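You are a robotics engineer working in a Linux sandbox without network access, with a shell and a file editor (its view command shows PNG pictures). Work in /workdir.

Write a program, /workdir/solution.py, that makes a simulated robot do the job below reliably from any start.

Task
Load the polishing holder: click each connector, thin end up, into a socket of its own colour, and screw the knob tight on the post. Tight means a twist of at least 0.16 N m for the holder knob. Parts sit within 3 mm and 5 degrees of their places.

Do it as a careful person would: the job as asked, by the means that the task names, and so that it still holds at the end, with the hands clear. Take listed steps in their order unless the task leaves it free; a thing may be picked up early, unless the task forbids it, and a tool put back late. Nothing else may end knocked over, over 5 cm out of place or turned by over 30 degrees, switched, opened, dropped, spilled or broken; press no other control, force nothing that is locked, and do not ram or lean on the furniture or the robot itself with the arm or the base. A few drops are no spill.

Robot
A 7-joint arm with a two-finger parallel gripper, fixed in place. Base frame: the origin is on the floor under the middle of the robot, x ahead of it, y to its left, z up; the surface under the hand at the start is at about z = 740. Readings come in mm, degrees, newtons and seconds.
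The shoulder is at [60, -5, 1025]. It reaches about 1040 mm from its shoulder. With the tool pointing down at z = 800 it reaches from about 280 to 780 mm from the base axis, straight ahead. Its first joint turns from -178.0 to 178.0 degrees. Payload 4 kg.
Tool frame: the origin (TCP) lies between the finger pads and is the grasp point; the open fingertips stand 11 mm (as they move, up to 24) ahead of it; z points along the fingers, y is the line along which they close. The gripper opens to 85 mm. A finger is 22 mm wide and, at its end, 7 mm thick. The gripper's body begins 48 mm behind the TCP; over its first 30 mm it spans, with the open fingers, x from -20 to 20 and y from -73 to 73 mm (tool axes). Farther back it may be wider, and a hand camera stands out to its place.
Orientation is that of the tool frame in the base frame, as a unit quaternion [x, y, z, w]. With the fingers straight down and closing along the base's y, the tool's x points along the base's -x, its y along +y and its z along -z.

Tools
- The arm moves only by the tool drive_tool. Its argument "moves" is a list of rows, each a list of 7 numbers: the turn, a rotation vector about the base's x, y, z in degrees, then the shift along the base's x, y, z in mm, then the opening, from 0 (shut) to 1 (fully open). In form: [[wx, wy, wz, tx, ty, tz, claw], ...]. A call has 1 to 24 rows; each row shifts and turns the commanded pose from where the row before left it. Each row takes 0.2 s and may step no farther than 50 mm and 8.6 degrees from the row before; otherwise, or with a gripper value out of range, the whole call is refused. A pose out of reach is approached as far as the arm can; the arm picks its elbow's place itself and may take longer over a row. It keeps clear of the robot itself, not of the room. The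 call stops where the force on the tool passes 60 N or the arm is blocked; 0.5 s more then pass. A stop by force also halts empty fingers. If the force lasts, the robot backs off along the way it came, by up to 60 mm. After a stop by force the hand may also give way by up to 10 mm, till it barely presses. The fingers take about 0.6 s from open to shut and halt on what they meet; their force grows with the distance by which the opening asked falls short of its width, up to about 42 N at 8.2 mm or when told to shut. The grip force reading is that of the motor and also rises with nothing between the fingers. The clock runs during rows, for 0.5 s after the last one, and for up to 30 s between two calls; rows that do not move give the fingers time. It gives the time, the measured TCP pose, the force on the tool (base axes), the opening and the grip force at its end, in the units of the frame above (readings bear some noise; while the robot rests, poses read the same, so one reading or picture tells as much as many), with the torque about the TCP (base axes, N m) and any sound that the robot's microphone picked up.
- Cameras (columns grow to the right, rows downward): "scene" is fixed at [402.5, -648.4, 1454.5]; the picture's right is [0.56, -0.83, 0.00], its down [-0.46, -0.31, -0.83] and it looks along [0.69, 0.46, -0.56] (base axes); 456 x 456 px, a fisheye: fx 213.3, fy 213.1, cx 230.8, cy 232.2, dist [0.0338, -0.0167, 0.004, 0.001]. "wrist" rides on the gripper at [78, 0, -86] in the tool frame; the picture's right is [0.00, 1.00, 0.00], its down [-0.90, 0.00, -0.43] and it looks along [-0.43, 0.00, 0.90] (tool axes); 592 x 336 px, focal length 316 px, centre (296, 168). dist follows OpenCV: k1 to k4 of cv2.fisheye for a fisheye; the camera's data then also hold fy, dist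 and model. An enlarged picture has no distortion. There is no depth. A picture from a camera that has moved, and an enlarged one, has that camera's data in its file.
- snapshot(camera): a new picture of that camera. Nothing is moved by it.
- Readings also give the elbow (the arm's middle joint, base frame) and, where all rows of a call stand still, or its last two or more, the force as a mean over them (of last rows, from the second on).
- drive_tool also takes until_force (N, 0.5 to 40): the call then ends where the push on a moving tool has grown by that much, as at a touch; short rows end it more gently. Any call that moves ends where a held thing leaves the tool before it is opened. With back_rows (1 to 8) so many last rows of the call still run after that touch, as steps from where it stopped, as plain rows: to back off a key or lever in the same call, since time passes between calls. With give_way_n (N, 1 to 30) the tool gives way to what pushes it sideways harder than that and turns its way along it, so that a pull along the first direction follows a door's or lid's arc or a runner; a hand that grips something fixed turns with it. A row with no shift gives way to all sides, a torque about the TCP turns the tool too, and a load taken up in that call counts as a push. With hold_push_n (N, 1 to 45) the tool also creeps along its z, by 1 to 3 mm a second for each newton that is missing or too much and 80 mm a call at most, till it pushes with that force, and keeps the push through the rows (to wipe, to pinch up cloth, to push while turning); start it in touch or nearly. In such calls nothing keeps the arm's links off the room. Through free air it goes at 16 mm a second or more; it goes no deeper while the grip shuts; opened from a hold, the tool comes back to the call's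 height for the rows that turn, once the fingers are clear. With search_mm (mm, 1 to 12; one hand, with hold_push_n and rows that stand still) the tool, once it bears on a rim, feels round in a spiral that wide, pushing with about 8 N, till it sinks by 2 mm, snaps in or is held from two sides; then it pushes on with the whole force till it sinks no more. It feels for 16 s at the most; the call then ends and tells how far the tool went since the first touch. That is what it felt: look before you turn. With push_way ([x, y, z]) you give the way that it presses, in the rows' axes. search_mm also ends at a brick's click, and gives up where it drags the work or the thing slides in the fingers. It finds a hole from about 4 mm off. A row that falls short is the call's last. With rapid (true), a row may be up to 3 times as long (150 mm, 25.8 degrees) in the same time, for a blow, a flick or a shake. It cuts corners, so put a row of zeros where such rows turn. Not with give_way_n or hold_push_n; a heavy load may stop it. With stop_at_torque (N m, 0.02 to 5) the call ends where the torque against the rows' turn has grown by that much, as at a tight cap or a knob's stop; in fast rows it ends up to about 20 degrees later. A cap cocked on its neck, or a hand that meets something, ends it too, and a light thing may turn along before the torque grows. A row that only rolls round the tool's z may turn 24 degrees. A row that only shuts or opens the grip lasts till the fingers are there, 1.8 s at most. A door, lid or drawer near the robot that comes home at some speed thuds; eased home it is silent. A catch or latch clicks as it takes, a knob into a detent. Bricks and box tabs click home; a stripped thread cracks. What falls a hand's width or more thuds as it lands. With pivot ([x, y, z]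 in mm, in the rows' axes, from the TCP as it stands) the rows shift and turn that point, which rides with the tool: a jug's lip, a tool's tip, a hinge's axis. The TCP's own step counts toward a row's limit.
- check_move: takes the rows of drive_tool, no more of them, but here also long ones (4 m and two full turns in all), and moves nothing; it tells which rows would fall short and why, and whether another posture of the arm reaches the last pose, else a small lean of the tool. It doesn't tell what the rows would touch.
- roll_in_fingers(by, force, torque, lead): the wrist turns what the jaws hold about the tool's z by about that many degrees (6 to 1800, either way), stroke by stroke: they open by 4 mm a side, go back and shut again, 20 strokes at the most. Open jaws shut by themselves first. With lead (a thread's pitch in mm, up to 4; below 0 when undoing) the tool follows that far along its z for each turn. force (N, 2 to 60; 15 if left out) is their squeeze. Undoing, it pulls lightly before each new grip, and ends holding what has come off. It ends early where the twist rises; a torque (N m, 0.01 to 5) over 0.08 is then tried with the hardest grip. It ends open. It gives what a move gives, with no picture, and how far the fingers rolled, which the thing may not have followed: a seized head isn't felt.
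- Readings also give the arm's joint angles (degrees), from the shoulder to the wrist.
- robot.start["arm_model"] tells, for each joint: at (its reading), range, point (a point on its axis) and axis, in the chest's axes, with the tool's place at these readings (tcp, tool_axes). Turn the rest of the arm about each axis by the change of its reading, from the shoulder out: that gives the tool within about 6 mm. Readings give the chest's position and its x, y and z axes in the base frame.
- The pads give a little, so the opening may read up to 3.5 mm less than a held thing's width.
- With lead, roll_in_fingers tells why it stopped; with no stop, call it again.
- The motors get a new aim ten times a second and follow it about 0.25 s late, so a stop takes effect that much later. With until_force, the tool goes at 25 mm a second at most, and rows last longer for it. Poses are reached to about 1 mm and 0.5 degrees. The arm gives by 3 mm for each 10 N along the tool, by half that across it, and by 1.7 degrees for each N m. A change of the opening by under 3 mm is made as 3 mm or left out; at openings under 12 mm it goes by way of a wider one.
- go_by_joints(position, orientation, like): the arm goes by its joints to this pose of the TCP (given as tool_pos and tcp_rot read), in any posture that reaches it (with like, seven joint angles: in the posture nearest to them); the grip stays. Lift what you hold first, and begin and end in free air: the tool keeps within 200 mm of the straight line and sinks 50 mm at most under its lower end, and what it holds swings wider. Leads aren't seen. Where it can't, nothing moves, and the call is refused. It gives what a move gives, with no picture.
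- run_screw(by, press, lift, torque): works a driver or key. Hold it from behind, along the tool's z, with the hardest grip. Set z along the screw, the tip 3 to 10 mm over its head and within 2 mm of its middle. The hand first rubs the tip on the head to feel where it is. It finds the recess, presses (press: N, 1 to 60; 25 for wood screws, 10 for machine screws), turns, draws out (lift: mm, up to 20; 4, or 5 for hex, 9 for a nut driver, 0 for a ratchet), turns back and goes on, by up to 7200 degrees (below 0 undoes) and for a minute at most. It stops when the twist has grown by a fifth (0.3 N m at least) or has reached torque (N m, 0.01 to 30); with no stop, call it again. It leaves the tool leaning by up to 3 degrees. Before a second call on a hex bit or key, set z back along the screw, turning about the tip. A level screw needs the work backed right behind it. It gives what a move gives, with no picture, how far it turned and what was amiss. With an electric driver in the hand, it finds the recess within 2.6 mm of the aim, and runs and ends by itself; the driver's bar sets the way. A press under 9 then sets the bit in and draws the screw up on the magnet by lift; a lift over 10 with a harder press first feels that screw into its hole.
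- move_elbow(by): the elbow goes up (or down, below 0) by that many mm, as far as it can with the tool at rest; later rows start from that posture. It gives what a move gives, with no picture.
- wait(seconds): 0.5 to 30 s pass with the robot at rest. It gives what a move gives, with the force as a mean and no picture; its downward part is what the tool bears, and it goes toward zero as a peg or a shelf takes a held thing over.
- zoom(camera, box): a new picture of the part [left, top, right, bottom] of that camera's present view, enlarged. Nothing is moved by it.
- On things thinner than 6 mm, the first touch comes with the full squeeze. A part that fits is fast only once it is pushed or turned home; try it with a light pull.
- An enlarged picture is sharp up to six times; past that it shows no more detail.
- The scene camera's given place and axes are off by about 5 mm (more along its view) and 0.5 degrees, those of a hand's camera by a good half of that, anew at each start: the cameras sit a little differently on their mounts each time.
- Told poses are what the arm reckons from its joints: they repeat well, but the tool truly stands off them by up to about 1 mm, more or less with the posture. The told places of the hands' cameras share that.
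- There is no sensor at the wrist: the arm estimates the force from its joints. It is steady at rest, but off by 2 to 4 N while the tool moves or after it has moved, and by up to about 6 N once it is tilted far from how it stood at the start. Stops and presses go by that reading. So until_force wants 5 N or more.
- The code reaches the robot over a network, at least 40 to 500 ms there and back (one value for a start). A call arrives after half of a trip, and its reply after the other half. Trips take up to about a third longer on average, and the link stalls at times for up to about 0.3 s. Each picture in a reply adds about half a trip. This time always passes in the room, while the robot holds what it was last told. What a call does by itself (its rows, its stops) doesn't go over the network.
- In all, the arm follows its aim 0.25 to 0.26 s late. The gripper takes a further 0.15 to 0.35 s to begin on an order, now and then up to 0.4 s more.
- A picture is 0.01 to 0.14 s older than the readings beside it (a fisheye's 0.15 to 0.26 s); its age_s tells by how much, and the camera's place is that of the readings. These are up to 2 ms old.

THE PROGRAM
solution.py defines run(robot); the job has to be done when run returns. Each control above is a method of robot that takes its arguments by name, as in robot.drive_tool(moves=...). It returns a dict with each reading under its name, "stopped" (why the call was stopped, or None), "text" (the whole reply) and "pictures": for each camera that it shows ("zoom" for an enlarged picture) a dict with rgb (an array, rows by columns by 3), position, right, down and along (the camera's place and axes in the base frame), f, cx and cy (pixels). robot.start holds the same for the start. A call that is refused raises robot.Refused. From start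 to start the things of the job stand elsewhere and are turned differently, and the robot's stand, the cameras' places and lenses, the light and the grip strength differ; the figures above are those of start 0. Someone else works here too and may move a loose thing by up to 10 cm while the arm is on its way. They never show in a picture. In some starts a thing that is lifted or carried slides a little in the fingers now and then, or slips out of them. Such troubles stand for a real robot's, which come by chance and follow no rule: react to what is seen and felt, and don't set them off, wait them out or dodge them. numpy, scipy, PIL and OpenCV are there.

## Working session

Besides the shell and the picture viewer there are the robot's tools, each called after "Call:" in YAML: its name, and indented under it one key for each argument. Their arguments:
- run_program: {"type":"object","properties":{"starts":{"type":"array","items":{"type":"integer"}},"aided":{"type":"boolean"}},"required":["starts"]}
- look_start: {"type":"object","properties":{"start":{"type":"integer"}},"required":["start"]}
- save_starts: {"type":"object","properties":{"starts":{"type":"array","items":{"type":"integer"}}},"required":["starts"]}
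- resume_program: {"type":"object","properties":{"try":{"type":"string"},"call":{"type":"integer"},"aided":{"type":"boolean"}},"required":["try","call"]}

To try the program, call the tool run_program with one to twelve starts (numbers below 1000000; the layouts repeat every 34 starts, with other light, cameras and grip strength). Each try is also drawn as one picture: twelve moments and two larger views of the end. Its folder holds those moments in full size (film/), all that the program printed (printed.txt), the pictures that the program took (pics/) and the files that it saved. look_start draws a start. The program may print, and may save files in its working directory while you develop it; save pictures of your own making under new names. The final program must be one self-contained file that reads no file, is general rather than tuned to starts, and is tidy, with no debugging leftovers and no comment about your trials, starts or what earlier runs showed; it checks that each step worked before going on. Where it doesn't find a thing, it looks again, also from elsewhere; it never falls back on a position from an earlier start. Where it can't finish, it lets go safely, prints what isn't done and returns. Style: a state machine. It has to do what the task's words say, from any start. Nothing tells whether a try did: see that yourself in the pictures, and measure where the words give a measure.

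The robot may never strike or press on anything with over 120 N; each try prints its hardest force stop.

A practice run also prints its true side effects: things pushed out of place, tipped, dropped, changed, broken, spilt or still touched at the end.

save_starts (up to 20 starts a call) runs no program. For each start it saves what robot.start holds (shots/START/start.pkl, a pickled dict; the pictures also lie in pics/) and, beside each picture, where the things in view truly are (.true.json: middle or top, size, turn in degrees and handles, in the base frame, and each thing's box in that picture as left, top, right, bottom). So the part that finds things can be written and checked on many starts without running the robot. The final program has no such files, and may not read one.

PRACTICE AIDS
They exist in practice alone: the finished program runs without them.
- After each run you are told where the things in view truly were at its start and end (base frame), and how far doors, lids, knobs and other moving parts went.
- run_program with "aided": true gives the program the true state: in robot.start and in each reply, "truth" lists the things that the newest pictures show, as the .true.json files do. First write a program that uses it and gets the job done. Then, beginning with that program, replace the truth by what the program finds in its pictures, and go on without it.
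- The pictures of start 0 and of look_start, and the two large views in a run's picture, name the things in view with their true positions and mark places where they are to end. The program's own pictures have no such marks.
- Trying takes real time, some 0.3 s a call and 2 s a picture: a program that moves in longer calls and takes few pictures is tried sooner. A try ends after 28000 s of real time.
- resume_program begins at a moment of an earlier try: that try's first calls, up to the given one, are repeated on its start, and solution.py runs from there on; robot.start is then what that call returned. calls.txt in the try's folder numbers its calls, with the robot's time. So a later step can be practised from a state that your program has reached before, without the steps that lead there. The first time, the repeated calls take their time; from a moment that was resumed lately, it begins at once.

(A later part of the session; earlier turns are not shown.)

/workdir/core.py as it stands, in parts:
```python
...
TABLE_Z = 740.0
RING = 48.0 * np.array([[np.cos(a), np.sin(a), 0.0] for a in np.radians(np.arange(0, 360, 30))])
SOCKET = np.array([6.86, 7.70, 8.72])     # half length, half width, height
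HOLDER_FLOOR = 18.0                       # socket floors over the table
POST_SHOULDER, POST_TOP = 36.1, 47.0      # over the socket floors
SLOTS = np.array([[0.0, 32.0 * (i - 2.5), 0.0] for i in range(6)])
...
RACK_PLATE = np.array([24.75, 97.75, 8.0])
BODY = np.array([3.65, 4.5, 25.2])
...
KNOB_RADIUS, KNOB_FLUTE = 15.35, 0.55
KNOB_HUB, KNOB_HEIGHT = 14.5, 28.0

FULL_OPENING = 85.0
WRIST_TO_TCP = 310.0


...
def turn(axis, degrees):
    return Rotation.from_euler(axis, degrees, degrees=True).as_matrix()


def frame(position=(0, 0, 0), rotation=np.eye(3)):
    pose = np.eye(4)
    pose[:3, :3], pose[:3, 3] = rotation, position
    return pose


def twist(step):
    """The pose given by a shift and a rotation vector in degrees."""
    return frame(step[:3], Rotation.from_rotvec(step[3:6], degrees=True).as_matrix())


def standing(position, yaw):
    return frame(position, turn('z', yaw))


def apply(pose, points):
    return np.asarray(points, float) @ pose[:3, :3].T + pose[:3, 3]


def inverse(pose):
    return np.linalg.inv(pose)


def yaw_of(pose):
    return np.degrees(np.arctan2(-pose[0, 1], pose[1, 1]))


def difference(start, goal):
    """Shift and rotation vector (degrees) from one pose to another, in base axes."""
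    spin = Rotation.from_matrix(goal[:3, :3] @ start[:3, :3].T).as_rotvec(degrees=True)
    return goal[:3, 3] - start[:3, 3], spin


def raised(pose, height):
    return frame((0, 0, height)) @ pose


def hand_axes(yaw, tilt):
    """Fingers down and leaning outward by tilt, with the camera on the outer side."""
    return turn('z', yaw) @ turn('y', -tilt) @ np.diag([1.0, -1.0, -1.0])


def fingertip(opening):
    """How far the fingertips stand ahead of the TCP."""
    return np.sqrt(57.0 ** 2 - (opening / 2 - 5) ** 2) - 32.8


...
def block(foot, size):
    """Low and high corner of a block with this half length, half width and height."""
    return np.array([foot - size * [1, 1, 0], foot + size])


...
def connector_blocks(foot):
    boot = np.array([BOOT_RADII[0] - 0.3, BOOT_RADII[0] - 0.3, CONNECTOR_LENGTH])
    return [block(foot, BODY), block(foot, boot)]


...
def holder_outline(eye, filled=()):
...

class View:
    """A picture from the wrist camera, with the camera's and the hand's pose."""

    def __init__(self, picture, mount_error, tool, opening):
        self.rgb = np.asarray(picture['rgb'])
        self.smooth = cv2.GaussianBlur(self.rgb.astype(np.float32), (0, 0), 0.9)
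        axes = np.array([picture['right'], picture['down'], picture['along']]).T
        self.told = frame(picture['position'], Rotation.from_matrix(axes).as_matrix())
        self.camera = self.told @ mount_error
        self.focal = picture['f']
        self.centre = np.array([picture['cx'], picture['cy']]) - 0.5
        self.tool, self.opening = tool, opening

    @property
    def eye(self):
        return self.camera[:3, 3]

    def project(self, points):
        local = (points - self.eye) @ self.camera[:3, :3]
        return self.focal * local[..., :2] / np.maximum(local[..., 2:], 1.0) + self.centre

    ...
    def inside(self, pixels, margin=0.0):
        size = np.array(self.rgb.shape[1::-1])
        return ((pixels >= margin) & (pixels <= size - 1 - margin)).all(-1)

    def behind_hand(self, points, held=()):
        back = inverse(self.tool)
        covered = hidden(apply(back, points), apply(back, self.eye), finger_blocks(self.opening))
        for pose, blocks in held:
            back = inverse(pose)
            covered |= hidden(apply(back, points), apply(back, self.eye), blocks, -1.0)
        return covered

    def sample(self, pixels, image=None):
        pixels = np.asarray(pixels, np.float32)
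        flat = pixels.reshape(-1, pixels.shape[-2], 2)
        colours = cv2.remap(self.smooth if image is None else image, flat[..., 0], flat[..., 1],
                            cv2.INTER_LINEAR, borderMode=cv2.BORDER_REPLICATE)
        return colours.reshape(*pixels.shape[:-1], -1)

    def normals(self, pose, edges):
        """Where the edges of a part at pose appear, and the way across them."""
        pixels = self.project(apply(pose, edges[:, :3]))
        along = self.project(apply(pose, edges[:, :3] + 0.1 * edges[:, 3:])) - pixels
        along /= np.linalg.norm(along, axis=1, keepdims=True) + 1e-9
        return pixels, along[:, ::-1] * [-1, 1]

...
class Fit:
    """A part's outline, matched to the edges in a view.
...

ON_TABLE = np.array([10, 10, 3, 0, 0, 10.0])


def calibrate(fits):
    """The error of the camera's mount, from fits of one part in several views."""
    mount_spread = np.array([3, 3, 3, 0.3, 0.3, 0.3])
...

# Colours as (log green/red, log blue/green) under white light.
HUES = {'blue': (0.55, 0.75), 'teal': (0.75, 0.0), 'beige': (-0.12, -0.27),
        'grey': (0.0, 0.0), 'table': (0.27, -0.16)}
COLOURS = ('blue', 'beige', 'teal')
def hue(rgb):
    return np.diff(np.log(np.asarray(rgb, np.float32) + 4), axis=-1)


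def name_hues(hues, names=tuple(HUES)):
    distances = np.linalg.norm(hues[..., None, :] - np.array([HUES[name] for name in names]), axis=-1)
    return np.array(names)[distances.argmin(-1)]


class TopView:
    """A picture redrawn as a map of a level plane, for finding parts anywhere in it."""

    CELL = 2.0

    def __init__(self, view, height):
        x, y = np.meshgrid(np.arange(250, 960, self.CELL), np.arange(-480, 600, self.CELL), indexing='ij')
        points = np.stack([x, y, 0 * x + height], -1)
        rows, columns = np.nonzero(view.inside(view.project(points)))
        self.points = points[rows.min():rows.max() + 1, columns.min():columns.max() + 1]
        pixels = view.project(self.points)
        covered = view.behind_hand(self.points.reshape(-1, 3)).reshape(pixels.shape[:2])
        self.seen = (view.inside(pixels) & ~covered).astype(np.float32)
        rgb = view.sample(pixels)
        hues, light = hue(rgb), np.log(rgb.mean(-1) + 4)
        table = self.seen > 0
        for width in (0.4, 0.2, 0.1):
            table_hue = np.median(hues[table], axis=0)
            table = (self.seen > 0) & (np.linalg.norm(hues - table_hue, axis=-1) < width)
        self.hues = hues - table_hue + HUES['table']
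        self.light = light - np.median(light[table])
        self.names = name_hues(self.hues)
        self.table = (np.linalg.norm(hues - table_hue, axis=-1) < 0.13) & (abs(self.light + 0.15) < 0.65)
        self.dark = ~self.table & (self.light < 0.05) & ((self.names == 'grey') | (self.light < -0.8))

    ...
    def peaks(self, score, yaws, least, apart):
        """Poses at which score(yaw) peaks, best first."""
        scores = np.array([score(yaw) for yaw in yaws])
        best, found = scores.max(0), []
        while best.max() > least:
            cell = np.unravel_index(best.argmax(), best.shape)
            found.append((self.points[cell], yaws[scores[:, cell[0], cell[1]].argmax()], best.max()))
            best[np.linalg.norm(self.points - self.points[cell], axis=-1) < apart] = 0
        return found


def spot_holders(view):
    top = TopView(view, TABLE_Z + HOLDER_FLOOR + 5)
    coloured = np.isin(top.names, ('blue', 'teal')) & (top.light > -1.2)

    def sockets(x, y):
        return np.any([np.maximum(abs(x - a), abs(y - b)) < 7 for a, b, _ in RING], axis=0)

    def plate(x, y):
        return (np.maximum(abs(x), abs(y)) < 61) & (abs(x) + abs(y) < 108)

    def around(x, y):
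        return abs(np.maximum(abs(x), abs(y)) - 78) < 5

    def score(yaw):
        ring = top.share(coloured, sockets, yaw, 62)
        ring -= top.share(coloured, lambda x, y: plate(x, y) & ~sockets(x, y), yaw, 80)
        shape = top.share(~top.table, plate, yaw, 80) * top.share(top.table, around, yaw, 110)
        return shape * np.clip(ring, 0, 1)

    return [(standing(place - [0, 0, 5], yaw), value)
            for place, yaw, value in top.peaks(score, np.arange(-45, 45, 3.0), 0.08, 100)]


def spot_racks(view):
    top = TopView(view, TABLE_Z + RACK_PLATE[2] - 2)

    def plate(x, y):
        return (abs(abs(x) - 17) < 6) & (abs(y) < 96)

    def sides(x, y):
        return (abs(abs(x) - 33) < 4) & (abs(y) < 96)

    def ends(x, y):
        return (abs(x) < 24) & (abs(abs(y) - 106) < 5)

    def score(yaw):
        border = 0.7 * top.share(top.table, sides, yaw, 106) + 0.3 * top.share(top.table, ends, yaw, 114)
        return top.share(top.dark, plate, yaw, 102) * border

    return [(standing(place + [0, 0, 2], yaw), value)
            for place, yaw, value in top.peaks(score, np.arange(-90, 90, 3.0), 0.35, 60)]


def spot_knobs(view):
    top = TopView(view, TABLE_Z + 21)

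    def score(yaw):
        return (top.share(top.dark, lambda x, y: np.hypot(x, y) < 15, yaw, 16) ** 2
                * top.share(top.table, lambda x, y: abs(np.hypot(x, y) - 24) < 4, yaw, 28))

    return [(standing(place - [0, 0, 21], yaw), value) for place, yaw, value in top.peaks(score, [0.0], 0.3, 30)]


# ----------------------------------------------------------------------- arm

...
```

View /workdir/start0/pics/000_scene.png

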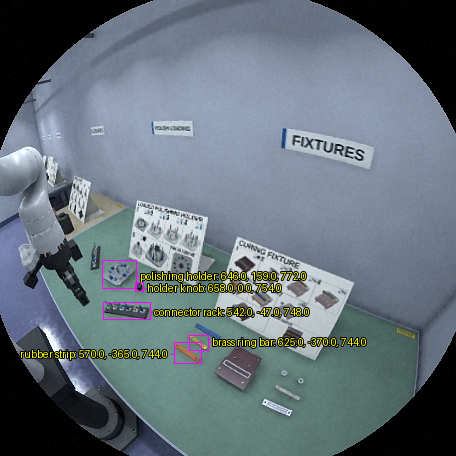

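View /workdir/start0/pics/000_wrist.png

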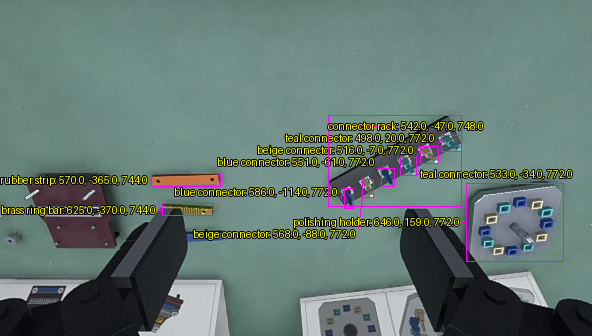

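```bash
cd /workdir && cat > lay.py <<'E'
import json,pickle,numpy as np
def things(s):
    return [t for k in(s,s+34,s-34) if 0<=k<36 for c in('scene','wrist') for t in json.load(open(f'shots/{k}/pics/000_{c}.true.json'))['things']]
if __name__=='__main__':
  for s in range(34):
    T=things(s); d=pickle.load(open(f'shots/{s}/start.pkl','rb'))
    def g(n): return sorted({(int(t['centre'][0]),int(t['centre'][1]),int(t['yaw']+90)) for t in T if t['name']==n})
    print(s,'H',g('polishing holder'),'R',g('connector rack'),'K',[k[:2] for k in g('holder knob')],'tool',[int(v) for v in d['tool_pos']])
  print({t['name'] for s in range(34) for t in things(s)})
E
python3 lay.py; cat geo.py | head -50; python3 -c "
import pickle;d=pickle.load(open('shots/0/start.pkl','rb'));print(d.keys());print(d['arm_model'])"
```

```text
0 H [(646, 159, 9)] R [(542, -47, 33), (623, 394, -30)] K [(658, 0)] tool [416, -193, 1088]
1 H [(639, 122, 7)] R [(587, -126, 12), (663, 358, 6)] K [(707, -32)] tool [378, 187, 1009]
2 H [(666, 115, -6)] R [(665, -133, 9)] K [(755, -47)] tool [501, -208, 1055]
3 H [(700, 156, 15)] R [(575, 261, 1)] K [(669, 16)] tool [379, 246, 1084]
4 H [(692, 3, 2)] R [] K [(743, -198)] tool [334, -315, 1051]
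5 H [(646, 72, 4)] R [(571, -130, 8), (584, 272, -13)] K [(797, -64)] tool [452, 77, 1030]
6 H [(598, 63, 0)] R [(412, 224, -4), (423, -16, -9)] K [(643, -126)] tool [459, 18, 1049]
7 H [(603, 99, 9)] R [(527, 332, 35)] K [(677, -68)] tool [463, 284, 1054]
8 H [(731, 114, -1)] R [(572, 33, -11), (664, 340, 31)] K [(837, 11)] tool [480, 187, 1044]
9 H [(546, 172, -3)] R [(505, 377, 22)] K [(606, 15)] tool [237, 393, 1032]
10 H [(570, 5, 6)] R [(560, -209, -35)] K [(711, -199)] tool [466, -209, 1050]
11 H [(659, 72, 4)] R [(515, -85, -19), (688, 281, 15)] K [(647, -159)] tool [542, 24, 993]
12 H [(807, 52, 9)] R [] K [(747, -149)] tool [286, 326, 1085]
13 H [(536, 69, -5)] R [(569, 259, -34)] K [(632, -112)] tool [407, 332, 998]
14 H [(684, 111, -21)] R [(564, 323, -16)] K [(446, -23)] tool [434, 150, 1079]
15 H [(683, 163, 2)] R [(502, 81, -27)] K [(698, 1)] tool [524, 53, 1032]
16 H [(713, 55, 9)] R [(618, 250, -25)] K [(763, -101)] tool [463, 284, 1062]
17 H [(663, 110, -7)] R [(526, 9, 2)] K [(669, -76)] tool [452, -81, 1038]
18 H [(648, 151, 7)] R [(613, -55, -12), (681, 357, -2)] K [(727, 38)] tool [442, 169, 1065]
19 H [(575, -5, 2)] R [(586, -227, -10)] K [(711, -88)] tool [495, -223, 1005]
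20 H [(567, 119, -1)] R [(566, 308, 3)] K [(612, -112)] tool [332, 321, 1039]
21 H [(562, 110, -3)] R [(494, -97, -22), (547, 296, -2)] K [(672, 24)] tool [413, 268, 987]
22 H [(737, 22, 0)] R [(703, -208, 0)] K [(857, -188)] tool [464, -281, 1078]
23 H [(722, 69, 2)] R [(573, -92, 22)] K [(767, -55)] tool [399, 149, 1035]
24 H [(652, 66, 7)] R [(467, -25, 16), (515, 243, 15)] K [(577, -133)] tool [537, -81, 998]
25 H [(623, -48, 1)] R [(653, 207, -4)] K [(737, -231)] tool [467, 105, 1073]
26 H [(589, -4, -6)] R [(603, -201, 21)] K [(477, -206)] tool [347, -300, 1032]
27 H [(697, 98, -5)] R [(609, -107, -36)] K [(738, -58)] tool [503, -129, 999]
28 H [(540, 59, 18)] R [(520, 306, 25), (576, -155, -24)] K [(432, -78)] tool [488, -25, 1040]
29 H [(712, 111, -11)] R [(648, 359, 28)] K [(721, -16)] tool [342, 372, 1042]
30 H [(631, -24, -2)] R [(615, 210, -22)] K [(700, -158)] tool [342, 307, 1073]
31 H [(597, 159, -2)] R [] K [(566, -1)] tool [254, 383, 1031]
32 H [(607, 146, 2)] R [(477, 59, -6)] K [(656, -37)] tool [529, -124, 1015]
33 H [(578, 117, -14)] R [(533, -108, 23)] K [(671, -113)] tool [526, -134, 994]
{'teal connector', 'rubber strip', 'blue connector', 'connector rack', 'clamp bar', 'brass ring bar', 'holder knob', 'polishing holder', 'beige connector', 'leaflet'}
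import numpy as np,cv2,pickle
from scipy.spatial.transform import Rotation as Rot
from scipy.optimize import least_squares
from scipy.ndimage import map_coordinates
np.set_printoptions(precision=3,suppress=True,linewidth=200)
def Rz(d): return Rot.from_euler('z',d,degrees=True).as_matrix()
class V:
    def __init__(s,p):
        s.rgb=p['rgb']; s.img=cv2.GaussianBlur(p['rgb'].astype(np.float32),(0,0),0.8)
        s.C0=np.array(p['position']); M=np.array([p['right'],p['down'],p['along']]); u,_,w=np.linalg.svd(M); s.M0=u@w
        s.f0=p['f']; s.c=np.array([p['cx'],p['cy']])-0.5; s.set(np.zeros(7))
    def set(s,k):
        s.C=s.C0+s.M0.T@k[:3]; s.M=Rot.from_rotvec(k[3:6],degrees=True).as_matrix().T@s.M0; s.f=s.f0*(1+k[6]/100)
    def pr(s,P):
        q=(P-s.C)@s.M.T; return s.f*q[...,:2]/q[...,2:]+s.c
    def ray(s,uv):
        return np.append((np.array(uv)-s.c)/s.f,1)@s.M
    def onz(s,uv,z):
        d=s.ray(uv); return s.C+d*(z-s.C[2])/d[2]
def search(v,P,T,reach):
    uv=v.pr(P); t=v.pr(P+T*.1)-uv; t/=np.linalg.norm(t,axis=1,keepdims=True); n=np.c_[-t[:,1],t[:,0]]
    s=np.arange(-reach-1,reach+1.01,.5); prof=0
    for o in(-1,0,1):
        g=(uv[:,None]+n[:,None]*s[None,:,None]+o*t[:,None]).astype(np.float32)
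        prof=prof+cv2.remap(v.img,g[...,0],g[...,1],cv2.INTER_LINEAR,borderMode=cv2.BORDER_REPLICATE)/3
    g=np.linalg.norm(prof[:,2:]-prof[:,:-2],axis=2); s=s[1:-1]
    k=g[:,1:-1].argmax(1)+1; i=np.arange(len(P)); a,b,c=g[i,k-1],g[i,k],g[i,k+1]
    off=s[k]+.25*(a-c)/np.minimum(a-2*b+c,-1e-6)
    h,w=v.img.shape[:2]
    ok=(b>=a)&(b>=c)&(b>4)&(uv[:,0]>reach)&(uv[:,0]<w-reach)&(uv[:,1]>reach)&(uv[:,1]<h-reach)
    return uv+n*off[:,None],n,ok
def hidden(P,C,boxes):
    d=C-P; d=np.where(abs(d)<1e-9,1e-9,d); lo=np.array([b[0] for b in boxes]); hi=np.array([b[1] for b in boxes])
    t1=(lo[None]-P[:,None])/d[:,None]; t2=(hi[None]-P[:,None])/d[:,None]
    a=np.minimum(t1,t2).max(2); b=np.maximum(t1,t2).min(2)
    return ((b>np.maximum(a,0)+1e-4)&(a<1)).any(1)
def box_sil(c,h,C,n=4):
    "unit coords of silhouette edges"
    U=[];T=[]
    vis=lambda ax,sg:sg*(C[ax]-c[ax])>h[ax]
    for ax in range(3):
        i,j=(ax+1)%3,(ax+2)%3
        for si in(-1,1):
            for sj in(-1,1):
                if vis(i,si)!=vis(j,sj):
                    for t in np.linspace(-.7,.7,n):
                        u=np.zeros(3);u[ax]=t;u[i]=si;u[j]=sj;U.append(u);T.append(np.eye(3)[ax])
    return np.array(U),np.array(T)
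def draw(v,P,Q=None,sc=2):
    im=cv2.resize(v.rgb,None,fx=sc,fy=sc,interpolation=cv2.INTER_CUBIC)
dict_keys(['stopped', 'text', 'clock', 'tool_pos', 'tcp_rot', 'ft_force', 'wrist_torque', 'grip_width', 'gripper_force', 'joint angles', 'elbow', 'chest position', 'chest axes', 'pictures', 'arm_model'])
{'at': [-1.17, 13.95, 36.31, 84.79, -8.26, 83.91, -142.44], 'range': [[-175.0, 175.0], [-126.0, 126.0], [-175.0, 175.0], [2.0, 145.0], [-175.0, 175.0], [-117.0, 117.0], [-175.0, 175.0]], 'point': [[60.0, 0.0, -128.4], [59.9, -5.4, 0.0], [110.5, -12.8, 204.2], [165.0, -8.8, 407.4], [333.1, -130.0, 384.6], [416.7, -194.0, 373.4], [416.9, -194.0, 205.9]], 'axis': [[0.0, 0.0, 1.0], [0.0204, 0.9998, 0.0], [-0.2411, 0.0049, -0.9705], [0.591, 0.7939, -0.1428], [-0.7885, 0.6059, 0.1054], [0.6093, 0.7929, 0.0], [-0.0006, 0.0004, 1.0]], 'slides': [False, False, False, False, False, False, False], 'tcp': [417.0, -194.0, 63.9], 'tool_axes': [[-1.0, -0.0003, -0.0006], [-0.0003, 1.0, -0.0004], [0.0006, -0.0004, -1.0]]}
```

```bash
cd /workdir && ls runs; ls runs/006_start11 runs/006_start11/pics runs/007_start11 runs/008_start11; python3 - <<'E'
from lay import *
for s in range(34):
    T=things(s)
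    print(s,sorted({(int(t['centre'][0]),int(t['centre'][1]),int(t['yaw']+90),*map(int,t['size'])) for t in T if t['name']=='leaflet'}))
E
```

```text
002_start1
004_start6
005_start6
006_start11
007_start11
008_start11
009_start11
010_start11
011_start11
runs/006_start11:
calls.txt
film
film.png
geo.pkl
pics
printed.txt
solution.py

runs/006_start11/pics:
000_scene.json
000_scene.png
000_wrist.json
000_wrist.png
004_wrist.json
004_wrist.png
006_wrist.json
006_wrist.png
007_scene.json
007_scene.png
009_zoom.json
009_zoom.png
012_zoom.json
012_zoom.png
014_zoom.json
014_zoom.png
017_zoom.json
017_zoom.png
019_zoom.json
019_zoom.png
022_zoom.json
022_zoom.png
024_zoom.json
024_zoom.png
027_zoom.json
027_zoom.png
029_zoom.json
029_zoom.png
033_zoom.json
033_zoom.png
035_zoom.json
035_zoom.png
038_zoom.json
038_zoom.png
040_zoom.json
040_zoom.png
044_zoom.json
044_zoom.png
045_zoom.json
045_zoom.png
047_zoom.json
047_zoom.png
048_zoom.json
048_zoom.png
051_zoom.json
051_zoom.png
052_zoom.json
052_zoom.png
054_zoom.json
054_zoom.png
055_zoom.json
055_zoom.png
057_zoom.json
057_zoom.png
058_zoom.json
058_zoom.png
062_zoom.json
062_zoom.png
065_zoom.json
065_zoom.png

runs/007_start11:
calls.txt
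conn0.png
film
film.png
hold0.png
pics
printed.txt
rack0.png
solution.py

runs/008_start11:
calls.txt
conn0.png
conn1.png
conn2.png
conn3.png
film
film.png
hold0.png
hold1.png
hold2.png
hold3.png
pics
printed.txt
rack0.png
rack1.png
rack2.png
rack3.png
solution.py
0 []
1 []
2 []
3 []
4 []
5 []
6 []
7 [(824, 192, 8, 420, 193, 265)]
8 []
9 []
10 []
11 []
12 []
13 []
14 []
15 []
16 []
17 []
18 []
19 [(877, -79, -6, 420, 193, 265)]
20 []
21 []
22 []
23 []
24 [(896, 52, -7, 420, 193, 265)]
25 []
26 []
27 []
28 [(787, 148, 2, 420, 193, 265)]
29 []
30 []
31 []
32 []
33 []
```

```bash
cd /workdir && ls runs/009_start11/pics | grep png | head -40; python3 - <<'E'
import cv2,glob,numpy as np
f=sorted(glob.glob('runs/009_start11/pics/*zoom.png'))
ims=[cv2.resize(cv2.imread(p),(592,336)) for p in (f[0],f[3],f[4],f[6],f[7],f[-1])]
cv2.imwrite('v/m.png',np.vstack([np.hstack(ims[i:i+2]) for i in(0,2,4)]))
print(cv2.imread(f[0]).shape)
E
```

```text
000_scene.png
000_wrist.png
005_zoom.png
009_zoom.png
013_zoom.png
016_zoom.png
019_zoom.png
021_zoom.png
023_zoom.png
027_zoom.png
028_zoom.png
094_zoom.png
123_zoom.png
125_zoom.png
127_zoom.png
131_zoom.png
132_zoom.png
156_zoom.png
180_zoom.png
(336, 592, 3)
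```

View /workdir/v/m.png

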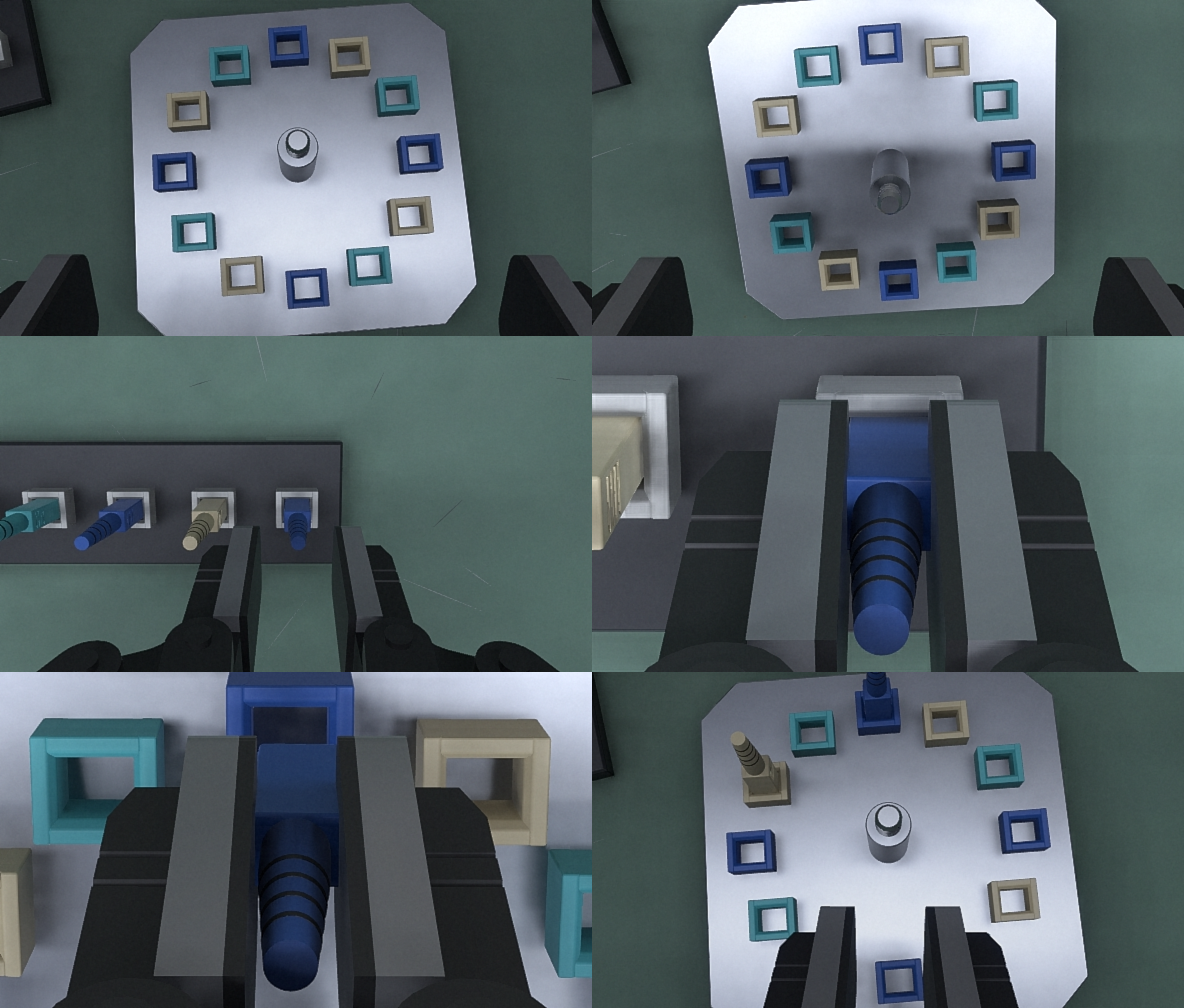

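```bash
cd /workdir && cp core.py core_v1.py && python3 - <<'E'
s=open('core.py').read()
i=s.index('# ----------------------------------------------------------------------- arm')
head=s[:i]
head=head.replace('''FULL_OPENING = 85.0
WRIST_TO_TCP = 310.0
''','''THREAD_PITCH = 1.25

FULL_OPENING = 85.0
UPPER_ARM, FOREARM, WRIST_TO_TCP = 421.0, 314.0, 310.0
''').replace("KNOB_HUB, KNOB_HEIGHT = 14.5, 28.0\n\n","KNOB_HUB, KNOB_HEIGHT = 14.5, 28.0\n")
head=head.replace('''    def __init__(self, picture, mount_error, tool, opening):
        self.rgb''','''    def __init__(self, picture, mount_error, tool, opening, cast=(0, 0)):
        self.rgb''').replace("self.tool, self.opening = tool, opening\n","self.tool, self.opening, self.cast = tool, opening, cast\n")
head=head.replace('''    def normals(self, pose, edges):''','''    def colour(self, points, names=tuple(HUES), held=()):
        """The colour that most of the points show; None if they differ or can't be seen."""
        pixels = self.project(points)
        seen = self.inside(pixels, 2)
        if held is not None:
            seen &= ~self.behind_hand(points, held)
        if seen.mean() < 0.5:
            return None
        found = list(name_hues(hue(self.sample(pixels[seen])) - self.cast, names))
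        commonest = max(names, key=found.count)
        return commonest if found.count(commonest) > 0.6 * len(found) else 'mixed'

    def normals(self, pose, edges):''')
a=head.index('# Colours as (log'); b=head.index('class TopView')
col=head[a:b]; head=head[:a]+head[b:]
head=head.replace('class View:',col+'class View:')
head=head.replace("        self.hues = hues - table_hue + HUES['table']\n","        self.cast = table_hue - HUES['table']\n").replace("name_hues(self.hues)","name_hues(hues - self.cast)")
head=head.replace('''        """Poses at which score(yaw) peaks, best first."""
        scores = np.array([score(yaw) for yaw in yaws])
        best, found = scores.max(0), []
        while best.max() > least:
            cell = np.unravel_index(best.argmax(), best.shape)
            found.append((self.points[cell], yaws[scores[:, cell[0], cell[1]].argmax()], best.max()))
            best[np.linalg.norm(self.points - self.points[cell], axis=-1) < apart] = 0
        return found
''','''        """Poses at which score(yaw) peaks, best first, at least apart along their x or y."""
        scores = np.array([score(yaw) for yaw in yaws])
        best, found = scores.max(0), []
        while best.max() > least:
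            cell = np.unravel_index(best.argmax(), best.shape)
            found.append(standing(self.points[cell], yaws[scores[:, cell[0], cell[1]].argmax()]))
            best[(abs(apply(inverse(found[-1]), self.points)[..., :2]) < apart).all(-1)] = 0
        return found
''')
head=head.replace('''    return [(standing(place - [0, 0, 5], yaw), value)
            for place, yaw, value in top.peaks(score, np.arange(-45, 45, 3.0), 0.08, 100)]''','''    return [raised(pose, -5) for pose in top.peaks(score, np.arange(-45, 45, 3.0), 0.08, (100, 100))]''')
head=head.replace('''    return [(standing(place + [0, 0, 2], yaw), value)
            for place, yaw, value in top.peaks(score, np.arange(-90, 90, 3.0), 0.35, 60)]''','''    return [raised(pose, 2) for pose in top.peaks(score, np.arange(-90, 90, 3.0), 0.35, (45, 150))]''')
head=head.replace('''    return [(standing(place - [0, 0, 21], yaw), value) for place, yaw, value in top.peaks(score, [0.0], 0.3, 30)]''','''    return [raised(pose, -21) for pose in top.peaks(score, [0.0], 0.3, (25, 25))]''')
open('vision.py','w').write(head)
E
cat > arm.py <<'E'
# ----------------------------------------------------------------------- arm

class Trouble(Exception):
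    """A step did not work."""


class Arm:
    """Moves, pictures and readings; aim is the pose that the arm was last told."""

    POSTURE = [0, 20, 0, 90, 0, 70, 0]

    def __init__(self, robot):
        self.robot = robot
        self.reading = robot.start
        self.aim = self.tool
        self.asked_opening = FULL_OPENING
        self.shoulder = np.add(robot.start['chest position'], robot.start['arm_model']['point'][1])
        self.mount_error, self.cast = np.eye(4), np.zeros(2)
        self.lens = View(robot.start['pictures']['wrist'], np.eye(4), self.tool, FULL_OPENING)
        self.mount = inverse(self.tool) @ self.lens.told

    @property
    def tool(self):
        return frame(self.reading['tool_pos'], Rotation.from_quat(self.reading['tcp_rot']).as_matrix())

    @property
    def opening(self):
        return self.reading['grip_width']

    @property
    def force(self):
        return np.array(self.reading.get('mean force', self.reading['ft_force']), float)

    @property
    def torque(self):
        return self.reading['wrist_torque'][2]

    def heard(self, *sounds):
        lines = [line for line in self.reading['text'].split('\n') if line.startswith('heard')]
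        return any(sound in line for sound in sounds for line in lines)

    def strain(self, pose):
        """Zero for an easy pose; grows with the arm stretched, folded or its wrist straight."""
        wrist = apply(pose, (0, 0, -WRIST_TO_TCP)) - self.shoulder
        reach = np.linalg.norm(wrist)
        bend = np.arccos(np.clip((FOREARM ** 2 + reach ** 2 - UPPER_ARM ** 2) / (2 * FOREARM * reach), -1, 1))
        forearm_slope = np.arcsin(wrist[2] / reach) - bend
        outward = pose[:2, 2] @ wrist[:2] / np.linalg.norm(wrist[:2])
        wrist_angle = np.degrees(forearm_slope - np.arctan2(pose[2, 2], outward))
        return 3 * max(0, reach - 705) + 3 * max(0, 310 - reach) + 2 * max(0, 22 - wrist_angle)

    def easiest_tilt(self, poses_at, tilts, liked):
        return min(tilts, key=lambda tilt: abs(tilt - liked) + sum(map(self.strain, poses_at(tilt))))

    def row(self, shift=(0, 0, 0), spin=(0, 0, 0)):
        return [float(v) for v in (*spin, *shift, self.asked_opening / FULL_OPENING)]

    def line(self, shift, spin=(0, 0, 0), stride=45.0):
        count = int(np.ceil(max(np.linalg.norm(shift) / stride, np.linalg.norm(spin) / 8.4, 1)))
        return [self.row(np.divide(shift, count), np.divide(spin, count))] * count

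    def drive(self, rows, **options):
        for first in range(0, len(rows), 24):
            batch = rows[first:first + 24]
            self.reading = self.robot.drive_tool(moves=batch, **options)
            if self.reading['stopped']:
                self.aim = self.tool
                break
            for row in batch:
                self.aim = moved(self.aim, row[3:6], row[:3])
        return self.reading['stopped']

    def go(self, *poses, stride=45.0, **options):
        """Through free air, by straight lines through the poses."""
        for _ in range(2):
            rows, start = [], self.aim
            for pose in poses:
                rows += self.line(*difference(start, pose), stride) + [self.row()]
                start = pose
            stopped = self.drive(rows + [self.row()], **options)
            if stopped:
                raise Trouble(stopped)
            shift, spin = difference(self.aim, self.tool)
            if np.linalg.norm(shift) < 3 and np.linalg.norm(spin) < 2:
                self.aim = moved(self.aim, 0.3 * shift, 0.3 * spin)
                return
            self.aim, poses = self.tool, poses[-1:]
        raise Trouble('a pose is out of reach')

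    def rise(self, height):
        """Straight up, if the TCP is lower than this."""
        if self.aim[2, 3] < height - 1:
            self.go(raised(self.aim, height - self.aim[2, 3]))

    def travel(self, pose, height):
        """Up to a height, across, and down to pose."""
        above = [raised(end, max(0, height - end[2, 3])) for end in (self.aim, pose)]
        self.go(*above, pose)

    def take_posture(self, pose):
        self.reading = self.robot.go_by_joints(position=pose[:3, 3].tolist(), like=self.POSTURE,
                                               orientation=Rotation.from_matrix(pose[:3, :3]).as_quat().tolist())
        self.aim = self.tool

    def grip(self, opening):
        self.asked_opening = opening
        self.drive([self.row()] * 3)
        return self.opening

    def look(self, point=None, zoom=1.0):
        """A picture from the wrist, enlarged about a point if one is given."""
        if point is None:
            picture = self.robot.snapshot(camera='wrist')['pictures']['wrist']
        else:
            self.lens.camera = self.tool @ self.mount @ self.mount_error
            size = np.array(self.lens.rgb.shape[1::-1], float)
            half = size / zoom / 2
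            middle = np.clip(self.lens.project(np.asarray(point)), half, size - half)
            box = [float(v) for v in (*(middle - half), *(middle + half))]
            picture = self.robot.zoom(camera='wrist', box=box)['pictures']['zoom']
        return View(picture, self.mount_error, self.tool, self.opening, self.cast)

    def viewpoint(self, point, yaw, tilt, distance):
        """The tool pose from which the camera looks at a point, with a tilt near the one asked."""
        def pose_at(tilt):
            axes = hand_axes(yaw, tilt)
            return frame(point - axes @ apply(self.mount, (0, 0, distance)), axes)

        return pose_at(self.easiest_tilt(lambda t: [pose_at(t)], range(0, 50, 2), tilt))


def grasp_in_part(height, tilt, width):
    """The tool's pose in the frame of a part; the fingertips reach down to this height on it."""
    axes = hand_axes(0, tilt)
    middle = np.array([0, 0, height + 11 * np.sin(np.radians(abs(tilt)))])
    return frame(middle - axes[:, 2] * fingertip(width), axes)


E
python3 - <<'E'
s=open('/workdir/vision.py').read()
s=s.replace('''def raised(pose''','''def moved(pose, shift, spin):
    return frame(pose[:3, 3] + shift, Rotation.from_rotvec(spin, degrees=True).as_matrix() @ pose[:3, :3])


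def raised(pose''')
open('/workdir/vision.py','w').write(s)
E
cat > job.py <<'E'
# ----------------------------------------------------------------------- job

STATIONS = [(620, 70), (620, 290), (620, -150), (500, 70), (740, 70)]
STATION_DISTANCE = 480.0
HIGH, CLEAR = 1120.0, 865.0               # TCP heights over the leaflets and over the parts
FOOT_CLEAR = 820.0                        # a carried part's foot passes over all parts
SOCKET_ORDER = [0, 1, 11, 2, 10, 3, 9, 4, 8, 5, 7, 6]     # far ones first: the hand leans over the near ones
CONNECTOR_AXIS = np.linspace((0, 0, 12), (0, 0, 47), 24)
SOCKET_RIM = np.array([[5.5 * x, 6.3 * y, SOCKET[2]] for x in (-1, -0.5, 0, 0.5, 1) for y in (-1, 1)])
GRIP_HEIGHT, HOVER = 13.2, 13.5
KNOB_GRIP_HEIGHT = 15.0
STROKE = 120.0
TIGHT, TIGHTEN_TO = 0.16, 0.35            # N m


class Rack:
    def __init__(self, pose):
        self.pose, self.colours = pose, [None] * len(SLOTS)

    def read(self, view):
        for slot, place in enumerate(SLOTS):
            colour = view.colour(apply(self.pose, CONNECTOR_AXIS + place))
            if colour:
                self.colours[slot] = colour


class Job:
    """A state machine: each state does one step, checks it and returns the next state."""

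    def __init__(self, robot):
        self.arm = Arm(robot)
        self.holder, self.knob, self.racks = None, None, []
        self.socket_colours, self.filled = [], set()
        self.socket, self.in_hand = None, None
        self.tight = False

    # ---- finding things

    def search(self, spot):
        """Yields rough poses from one station after the other, the camera staying there."""
        for x, y in STATIONS:
            self.arm.travel(self.arm.viewpoint(np.array([x, y, TABLE_Z]), 0, 24, STATION_DISTANCE), 1060)
            yield from spot(self.arm.look())

    def fit_holder(self, view, guess, search=(), held=()):
        return Fit(view, lambda eye: holder_outline(eye, self.filled), guess, ON_TABLE, search, held)

    def find_holder(self):
        for guess in self.search(spot_holders):
            view = self.arm.look(guess[:3, 3], 3.0)
            fit = max((self.fit_holder(view, guess @ standing((0, 0, 0), quarter), ROUGH)
                       for quarter in (0, 90 if yaw_of(guess) < 0 else -90)), key=lambda fit: fit.match)
            log('holder?', guess, fit)
            if fit.match > 0.6:
                return fit.pose
        raise Trouble('the holder was not found')

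    def rack_height(self, pose):
        return raised(pose, self.holder[2, 3] - HOLDER_FLOOR + RACK_PLATE[2] - pose[2, 3])

    def find_racks(self):
        poses = []
        for guess in self.search(spot_racks):
            if any(np.linalg.norm(guess[:2, 3] - pose[:2, 3]) < 45 for pose in poses):
                continue
            fit = Fit(self.arm.look(guess[:3, 3], 2.2), rack_outline, self.rack_height(guess), LEVEL, ROUGH, ())
            log('rack?', guess, fit)
            if fit.match > 0.55:
                poses.append(fit.pose)
            if len(poses) == 2:
                break
        self.racks = [Rack(pose) for pose in poses]
        for rack in self.racks:
            self.arm.travel(self.arm.viewpoint(rack.pose[:3, 3], yaw_of(rack.pose), 16, 240), CLEAR)
            view = self.arm.look(rack.pose[:3, 3], 1.7)
            fit = Fit(view, rack_outline, rack.pose, LEVEL, NEAR, ())
            rack.pose = fit.pose
            rack.read(view)
            log('rack', fit, rack.colours)

    def find_knob(self):
        for guess in self.search(spot_knobs):
            guess = raised(guess, self.holder[2, 3] - HOLDER_FLOOR - guess[2, 3])
            fit = Fit(self.arm.look(apply(guess, (0, 0, 20)), 6.0), knob_outline, guess, LEVEL,
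                      [(0, 12, 1), (1, 12, 1), (5, 15, 7.5)], ())
            log('knob?', guess, fit)
            if fit.match > 0.6:
                return fit.pose
        raise Trouble('the knob was not found')

    # ---- states

    def prepare(self):
        """Turns the hand so that its camera is on the outer side."""
        self.arm.rise(HIGH)
        self.arm.take_posture(self.arm.viewpoint(np.array([*STATIONS[0], TABLE_Z]), 0, 24, STATION_DISTANCE))
        self.arm.cast = TopView(self.arm.look(), TABLE_Z).cast
        log('cast', self.arm.cast)
        return self.study_holder

    def study_holder(self):
        """Finds the holder, reads its colours and calibrates the camera on it."""
        arm, holder, fits = self.arm, self.find_holder(), []
        for yaw, tilt in ((0, 32), (-50, 15), (50, 15), (0, 10)):
            arm.travel(arm.viewpoint(holder[:3, 3], yaw, tilt, 230), CLEAR)
            fits.append(self.fit_holder(arm.look(holder[:3, 3], 1.8), holder, NEAR + [(2, 4, 2)]))
            log('calib', fits[-1], arm.reading['joint angles'])
            if fits[-1].match < 0.7:
                raise Trouble('the holder is not where it was')
        mount, self.holder, strain = calibrate(fits)
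        log('mount', mount, self.holder, strain)
        if strain > 1.5:
            raise Trouble('the views of the holder disagree')
        arm.mount_error = twist(mount)
        self.socket_colours = [fits[0].view.colour(apply(self.holder, SOCKET_RIM + place), COLOURS, None)
                               for place in RING]
        log(self.socket_colours)
        self.find_racks()
        return self.pick_connector

    def pick_connector(self):
        arm = self.arm
        empty = [socket for socket in SOCKET_ORDER if socket not in self.filled]
        if not empty:
            return self.inspect
        self.socket = empty[0]
        colour = self.socket_colours[self.socket]
        sources = [(rack, slot) for rack in self.racks for slot, has in enumerate(rack.colours) if has == colour]
        if not sources:
            raise Trouble(f'no {colour} connector was found')
        rack, slot = sources[0]
        ends = [rack.pose @ frame(SLOTS[slot]), self.holder @ frame(RING[self.socket])]
        tilt = arm.easiest_tilt(lambda t: [raised(end, 40) @ grasp_in_part(GRIP_HEIGHT, t, 9) for end in ends],
                                range(4, 32, 2), 10)
        grasp = grasp_in_part(GRIP_HEIGHT, tilt, 2 * BODY[1])
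        arm.asked_opening = 20
        arm.travel(raised(ends[0], 45) @ grasp, CLEAR)
        view = arm.look(ends[0][:3, 3], 1.5)
        fit = Fit(view, rack_outline, rack.pose, LEVEL, NEAR, ())
        log('pick', self.socket, colour, 'tilt', tilt, fit, arm.reading['joint angles'])
        if fit.match < 0.55:
            self.find_racks()
            return self.pick_connector
        rack.pose = fit.pose
        rack.read(view)
        if rack.colours[slot] != colour:
            return self.pick_connector
        connector = rack.pose @ frame(SLOTS[slot])
        arm.go(connector @ grasp, stride=10, until_force=12)
        rack.colours[slot] = None
        if not 6.5 < arm.grip(0) < 11:
            raise Trouble('the fingers did not get the connector')
        self.in_hand = inverse(arm.tool) @ connector
        return self.carry_connector

    def carry_connector(self):
        arm = self.arm
        self.measure_connector('gripped')
        foot = arm.aim @ self.in_hand
        socket = self.holder @ frame(RING[self.socket])
        arm.go(*(raised(end, FOOT_CLEAR - end[2, 3]) @ inverse(self.in_hand) for end in (foot, socket)))
        held = [(arm.tool @ self.in_hand, connector_blocks(np.zeros(3)))]
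        fit = self.fit_holder(arm.look(self.holder[:3, 3], 1.4), self.holder, NEAR, held)
        log(' holder', fit)
        if fit.match < 0.6:
            raise Trouble('the holder is not where it was')
        self.holder = fit.pose
        return self.insert_connector

    def measure_connector(self, tag):
        connector = self.arm.tool @ self.in_hand
        fit = Fit(self.arm.look(apply(connector, (0, 0, 25)), 4.0), held_outline, connector,
                  np.array([2, 1, 0, 0.7, 3, 0]), [(0, 3, 0.25), (1, 1, 0.25), (3, 1, 1), (4, 6, 0.5)])
        log(' ' + tag, fit.step, round(fit.match, 2), self.arm.opening)
        return fit

    def insert_connector(self):
        arm = self.arm
        socket = self.holder @ frame(RING[self.socket])
        arm.go(raised(socket, HOVER + 12) @ inverse(self.in_hand))
        arm.go(raised(socket, HOVER) @ inverse(self.in_hand), stride=5, until_force=8)
        fit = self.measure_connector('hover')
        if fit.match < 0.5:
            raise Trouble('the connector does not show in the fingers')
        self.in_hand = inverse(arm.tool) @ fit.pose
        arm.go(raised(socket, HOVER - 2) @ inverse(self.in_hand), stride=5)
        rest = arm.force
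        inward = -socket[:3, 3] * [1, 1, 0] / np.linalg.norm(socket[:2, 3])
        arm.drive(arm.line((0, 0, -14), stride=2), until_force=5)
        touch, trace = arm.aim, []
        for _ in range(14):
            load, foot = arm.force - rest, apply(inverse(socket) @ arm.tool, self.in_hand[:3, 3])
            trace.append('%.1f@%.1f' % (load[2], foot[2]))
            if arm.heard('snap', 'click') or load[2] > 32 or (load[2] > 9 and foot[2] > 8.3):
                break
            step = 0.7 * inward + (*np.clip(0.25 * load[:2], -1, 1), -3)
            arm.drive([arm.row(step), arm.row(), arm.row()])
        clicked = arm.heard('snap', 'click')
        log(' push', clicked, *trace, foot, load)
        if not clicked:
            arm.go(raised(socket, HOVER + 12) @ inverse(self.in_hand), stride=10)
            raise Trouble('the connector did not click')
        arm.drive(arm.line(*difference(arm.aim, arm.tool)) + [arm.row()] * 2)
        arm.grip(13)
        arm.go(raised(arm.aim, 42), stride=14)
        self.filled.add(self.socket)
        self.in_hand = None
        return self.pick_connector

    def inspect(self):
        arm = self.arm
        arm.asked_opening = FULL_OPENING
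        arm.travel(arm.viewpoint(self.holder[:3, 3], yaw_of(self.holder), 24, 260), CLEAR)
        view = arm.look(self.holder[:3, 3], 1.8)
        fit = self.fit_holder(view, self.holder, NEAR)
        self.holder = fit.pose
        colours = [view.colour(apply(self.holder, CONNECTOR_AXIS + place)) for place in RING]
        log('inspect', fit, colours == self.socket_colours)
        return self.pick_knob

    def pick_knob(self):
        arm = self.arm
        knob = self.find_knob()
        post = raised(self.holder, POST_TOP)

        def facing(pose):
            return standing(pose[:3, 3], np.degrees(np.arctan2(pose[1, 3], pose[0, 3])))

        tilt = arm.easiest_tilt(lambda t: [raised(facing(end), 50) @ grasp_in_part(KNOB_GRIP_HEIGHT, t, 31)
                                           for end in (knob, post)], range(10, 32, 2), 12)
        grasp = grasp_in_part(KNOB_GRIP_HEIGHT, tilt, 2 * KNOB_RADIUS)
        arm.asked_opening = 50
        arm.travel(raised(facing(knob), 55) @ grasp, 1000)
        fit = Fit(arm.look(apply(knob, (0, 0, 20)), 3.0), knob_outline, knob, LEVEL, NEAR + [(5, 15, 7.5)], ())
        log('knob', tilt, fit)
        if fit.match < 0.6:
            raise Trouble('the knob is not where it was')
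        arm.go(facing(fit.pose) @ grasp, stride=10, until_force=12)
        if not 27 < arm.grip(0) < 35:
            raise Trouble('the fingers did not get the knob')
        self.in_hand = inverse(arm.tool) @ facing(fit.pose)
        self.flutes = yaw_of(fit.pose) - yaw_of(facing(fit.pose))
        return self.set_knob

    def set_knob(self):
        arm = self.arm
        bearing = np.degrees(np.arctan2(self.holder[1, 3], self.holder[0, 3]))
        post = standing(apply(self.holder, (0, 0, POST_TOP)), bearing + STROKE / 2)
        foot = arm.aim @ self.in_hand
        arm.go(*(raised(end, FOOT_CLEAR + 10 - end[2, 3]) @ inverse(self.in_hand) for end in (foot, post)))
        knob = arm.tool @ self.in_hand
        held = [(knob, [block(np.zeros(3), np.array([16, 16, KNOB_HEIGHT]))])]
        fit = self.fit_holder(arm.look(self.holder[:3, 3], 1.2), self.holder, NEAR, held)
        log(' holder', fit)
        if fit.match < 0.5:
            raise Trouble('the holder is not where it was')
        self.holder = fit.pose
        post = standing(apply(self.holder, (0, 0, POST_TOP)), bearing + STROKE / 2)
        fit = Fit(arm.look(apply(knob, (0, 0, 20)), 3.0), knob_outline, knob, np.array([2, 1, 0, 0, 0, 15]),
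                  [(0, 3, 0.5), (1, 1, 0.5), (5, 15, 5)], ())
        log(' held knob', fit.step, fit.match)
        arm.go(raised(post, 3) @ inverse(self.in_hand), stride=10, until_force=8)
        self.rest = arm.force
        arm.drive(arm.line((0, 0, -14), stride=2), until_force=5)
        foot = apply(inverse(post) @ arm.tool, self.in_hand[:3, 3])
        log(' set', foot, arm.force - self.rest)
        return self.screw_knob

    def swing(self, degrees, **options):
        """Turns the hand about the post, following the thread."""
        count = int(np.ceil(abs(degrees) / 8))
        spin, axis = (0, 0, degrees / count), self.holder[:3, 3]
        arm, rows = self.arm, []
        radius = arm.aim[:3, 3] - axis
        for _ in range(count):
            turned = turn('z', spin[2]) @ radius
            rows.append(arm.row(turned - radius + (0, 0, THREAD_PITCH * min(0, spin[2]) / 360), spin))
            radius = turned
        return arm.drive(rows + [arm.row()] * 2, **options)

    def screw_knob(self):
        arm = self.arm
        bearing = np.degrees(np.arctan2(self.holder[1, 3], self.holder[0, 3]))
        for stroke in range(30):
            stopped = self.swing(-STROKE, stop_at_torque=0.25)
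            loaded, f = arm.torque, arm.force
            arm.grip(42)
            log(' stroke', stroke, stopped, 'yaw %.0f' % (yaw_of(arm.tool) - bearing), 'T', loaded, arm.torque, f - arm.force,
                apply(inverse(self.holder) @ arm.tool, self.in_hand[:3, 3]), truth(arm, 'holder knob') if stroke % 4 == 0 or stopped else '')
            if stopped:
                break
            height = apply(arm.aim, self.in_hand[:3, 3])[2]
            self.swing(bearing + STROKE / 2 - yaw_of(arm.aim))
            arm.go(standing((*self.holder[:2, 3], height), bearing + STROKE / 2) @ inverse(self.in_hand))
            arm.grip(0)
        self.tight = True
        return self.retreat

    def retreat(self):
        self.arm.rise(CLEAR + 60)
        return None


def run(robot):
    job = Job(robot)
    state = job.prepare
    while state:
        try:
            state = state()
        except (Trouble, robot.Refused) as trouble:
            log('TROUBLE', state.__name__, trouble, job.arm.reading['text'])
            job.arm.look()
            return
E
cat > dev.py <<'E'


np.set_printoptions(precision=2, suppress=True, linewidth=200)
import time as _time
def _fmt(v):
    if isinstance(v, Fit): return f'[{_fmt(v.pose)} m{v.match:.2f} n{v.count}]'
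    if isinstance(v, np.ndarray) and v.shape == (4, 4): return '(%.1f %.1f %.1f y%.1f)' % (*v[:3, 3], yaw_of(v))
    if isinstance(v, (list, tuple)) and v and all(isinstance(k, str) or k is None for k in v): return ''.join((k or '-')[:2].title() for k in v)
    if isinstance(v, list) and v and isinstance(v[0], float): return str([int(k) for k in v])
    return str(v)
_LOG = open('log.txt', 'w')
def log(*a):
    _LOG.write(' '.join(_fmt(v) for v in a) + '\n'); _LOG.flush()
def truth(arm, name):
    return [(t['centre'], t['yaw'], t['tilt']) for t in arm.robot.snapshot(camera='wrist').get('truth', []) if name in t['name']]
E
python3 - <<'E'
s=open('/workdir/vision.py').read()
s=s.replace('''ON_TABLE = np.array([10, 10, 3, 0, 0, 10.0])
''','''ON_TABLE = np.array([10, 10, 3, 0, 0, 10.0])
LEVEL = np.array([10, 10, 0, 0, 0, 10.0])
NEAR = [(0, 6, 0.75), (1, 6, 0.75)]
ROUGH = [(0, 16, 1), (1, 16, 1), (5, 4, 2)]
''')
open('/workdir/vision.py','w').write(s)
E
cat > build.sh <<'E'
#!/bin/bash
cd /workdir; cat vision.py arm.py job.py dev.py "$@" > solution.py; python3 -m py_compile solution.py
E
chmod +x build.sh; ./build.sh
```

```text
(no output)
```

Call:
run_program:
  starts: [0]
  aided: true

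```text
start 0: the program ran to its end; ended at 429 s after 295 calls; force stops 0; side effects: none; picture: runs/012_start0/film.png
truly, at the start (base frame, mm): polishing holder middle [646.0, 159.0, 772.0], turned -81.0 degrees; beige connector middle [516.0, -7.0, 772.0], turned -57.0 degrees; blue connector middle [551.0, -61.0, 772.0], turned -57.0 degrees; blue connector middle [586.0, -114.0, 772.0], turned -57.0 degrees; teal connector middle [533.0, -34.0, 772.0], turned -57.0 degrees; beige connector middle [568.0, -88.0, 772.0], turned -57.0 degrees; teal connector middle [498.0, 20.0, 772.0], turned -57.0 degrees; holder knob middle [658.0, 0.0, 754.0], turned 98.0 degrees; connector rack middle [542.0, -47.0, 748.0], turned -57.0 degrees; rubber strip middle [570.0, -365.0, 744.0], turned -88.0 degrees; brass ring bar middle [625.0, -370.0, 744.0], turned -94.0 degrees
truly, at the end (base frame, mm): polishing holder middle [646.0, 159.0, 772.0], turned -81.0 degrees; blue connector middle [654.0, 111.0, 783.0], turned -81.0 degrees; beige connector middle [663.0, 203.0, 783.0], turned -81.0 degrees; teal connector middle [609.0, 129.0, 783.0], turned -81.0 degrees; blue connector middle [639.0, 206.0, 783.0], turned -81.0 degrees; beige connector middle [601.0, 176.0, 783.0], turned -82.0 degrees; teal connector middle [616.0, 196.0, 783.0], turned -81.0 degrees; blue connector middle [694.0, 166.0, 783.0], turned -81.0 degrees; beige connector middle [629.0, 114.0, 783.0], turned -81.0 degrees; blue connector middle [598.0, 151.0, 783.0], turned -81.0 degrees; beige connector middle [691.0, 141.0, 783.0], turned -81.0 degrees; teal connector middle [676.0, 121.0, 783.0], turned -82.0 degrees; holder knob middle [646.0, 159.0, 815.0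], turned 52.0 degrees; connector rack middle [538.0, -44.0, 748.0], turned -57.0 degrees; connector rack middle [621.0, 392.0, 748.0], turned -120.0 degrees; leaflet middle [885.0, 37.0, 873.0], turned -81.0 degrees
```

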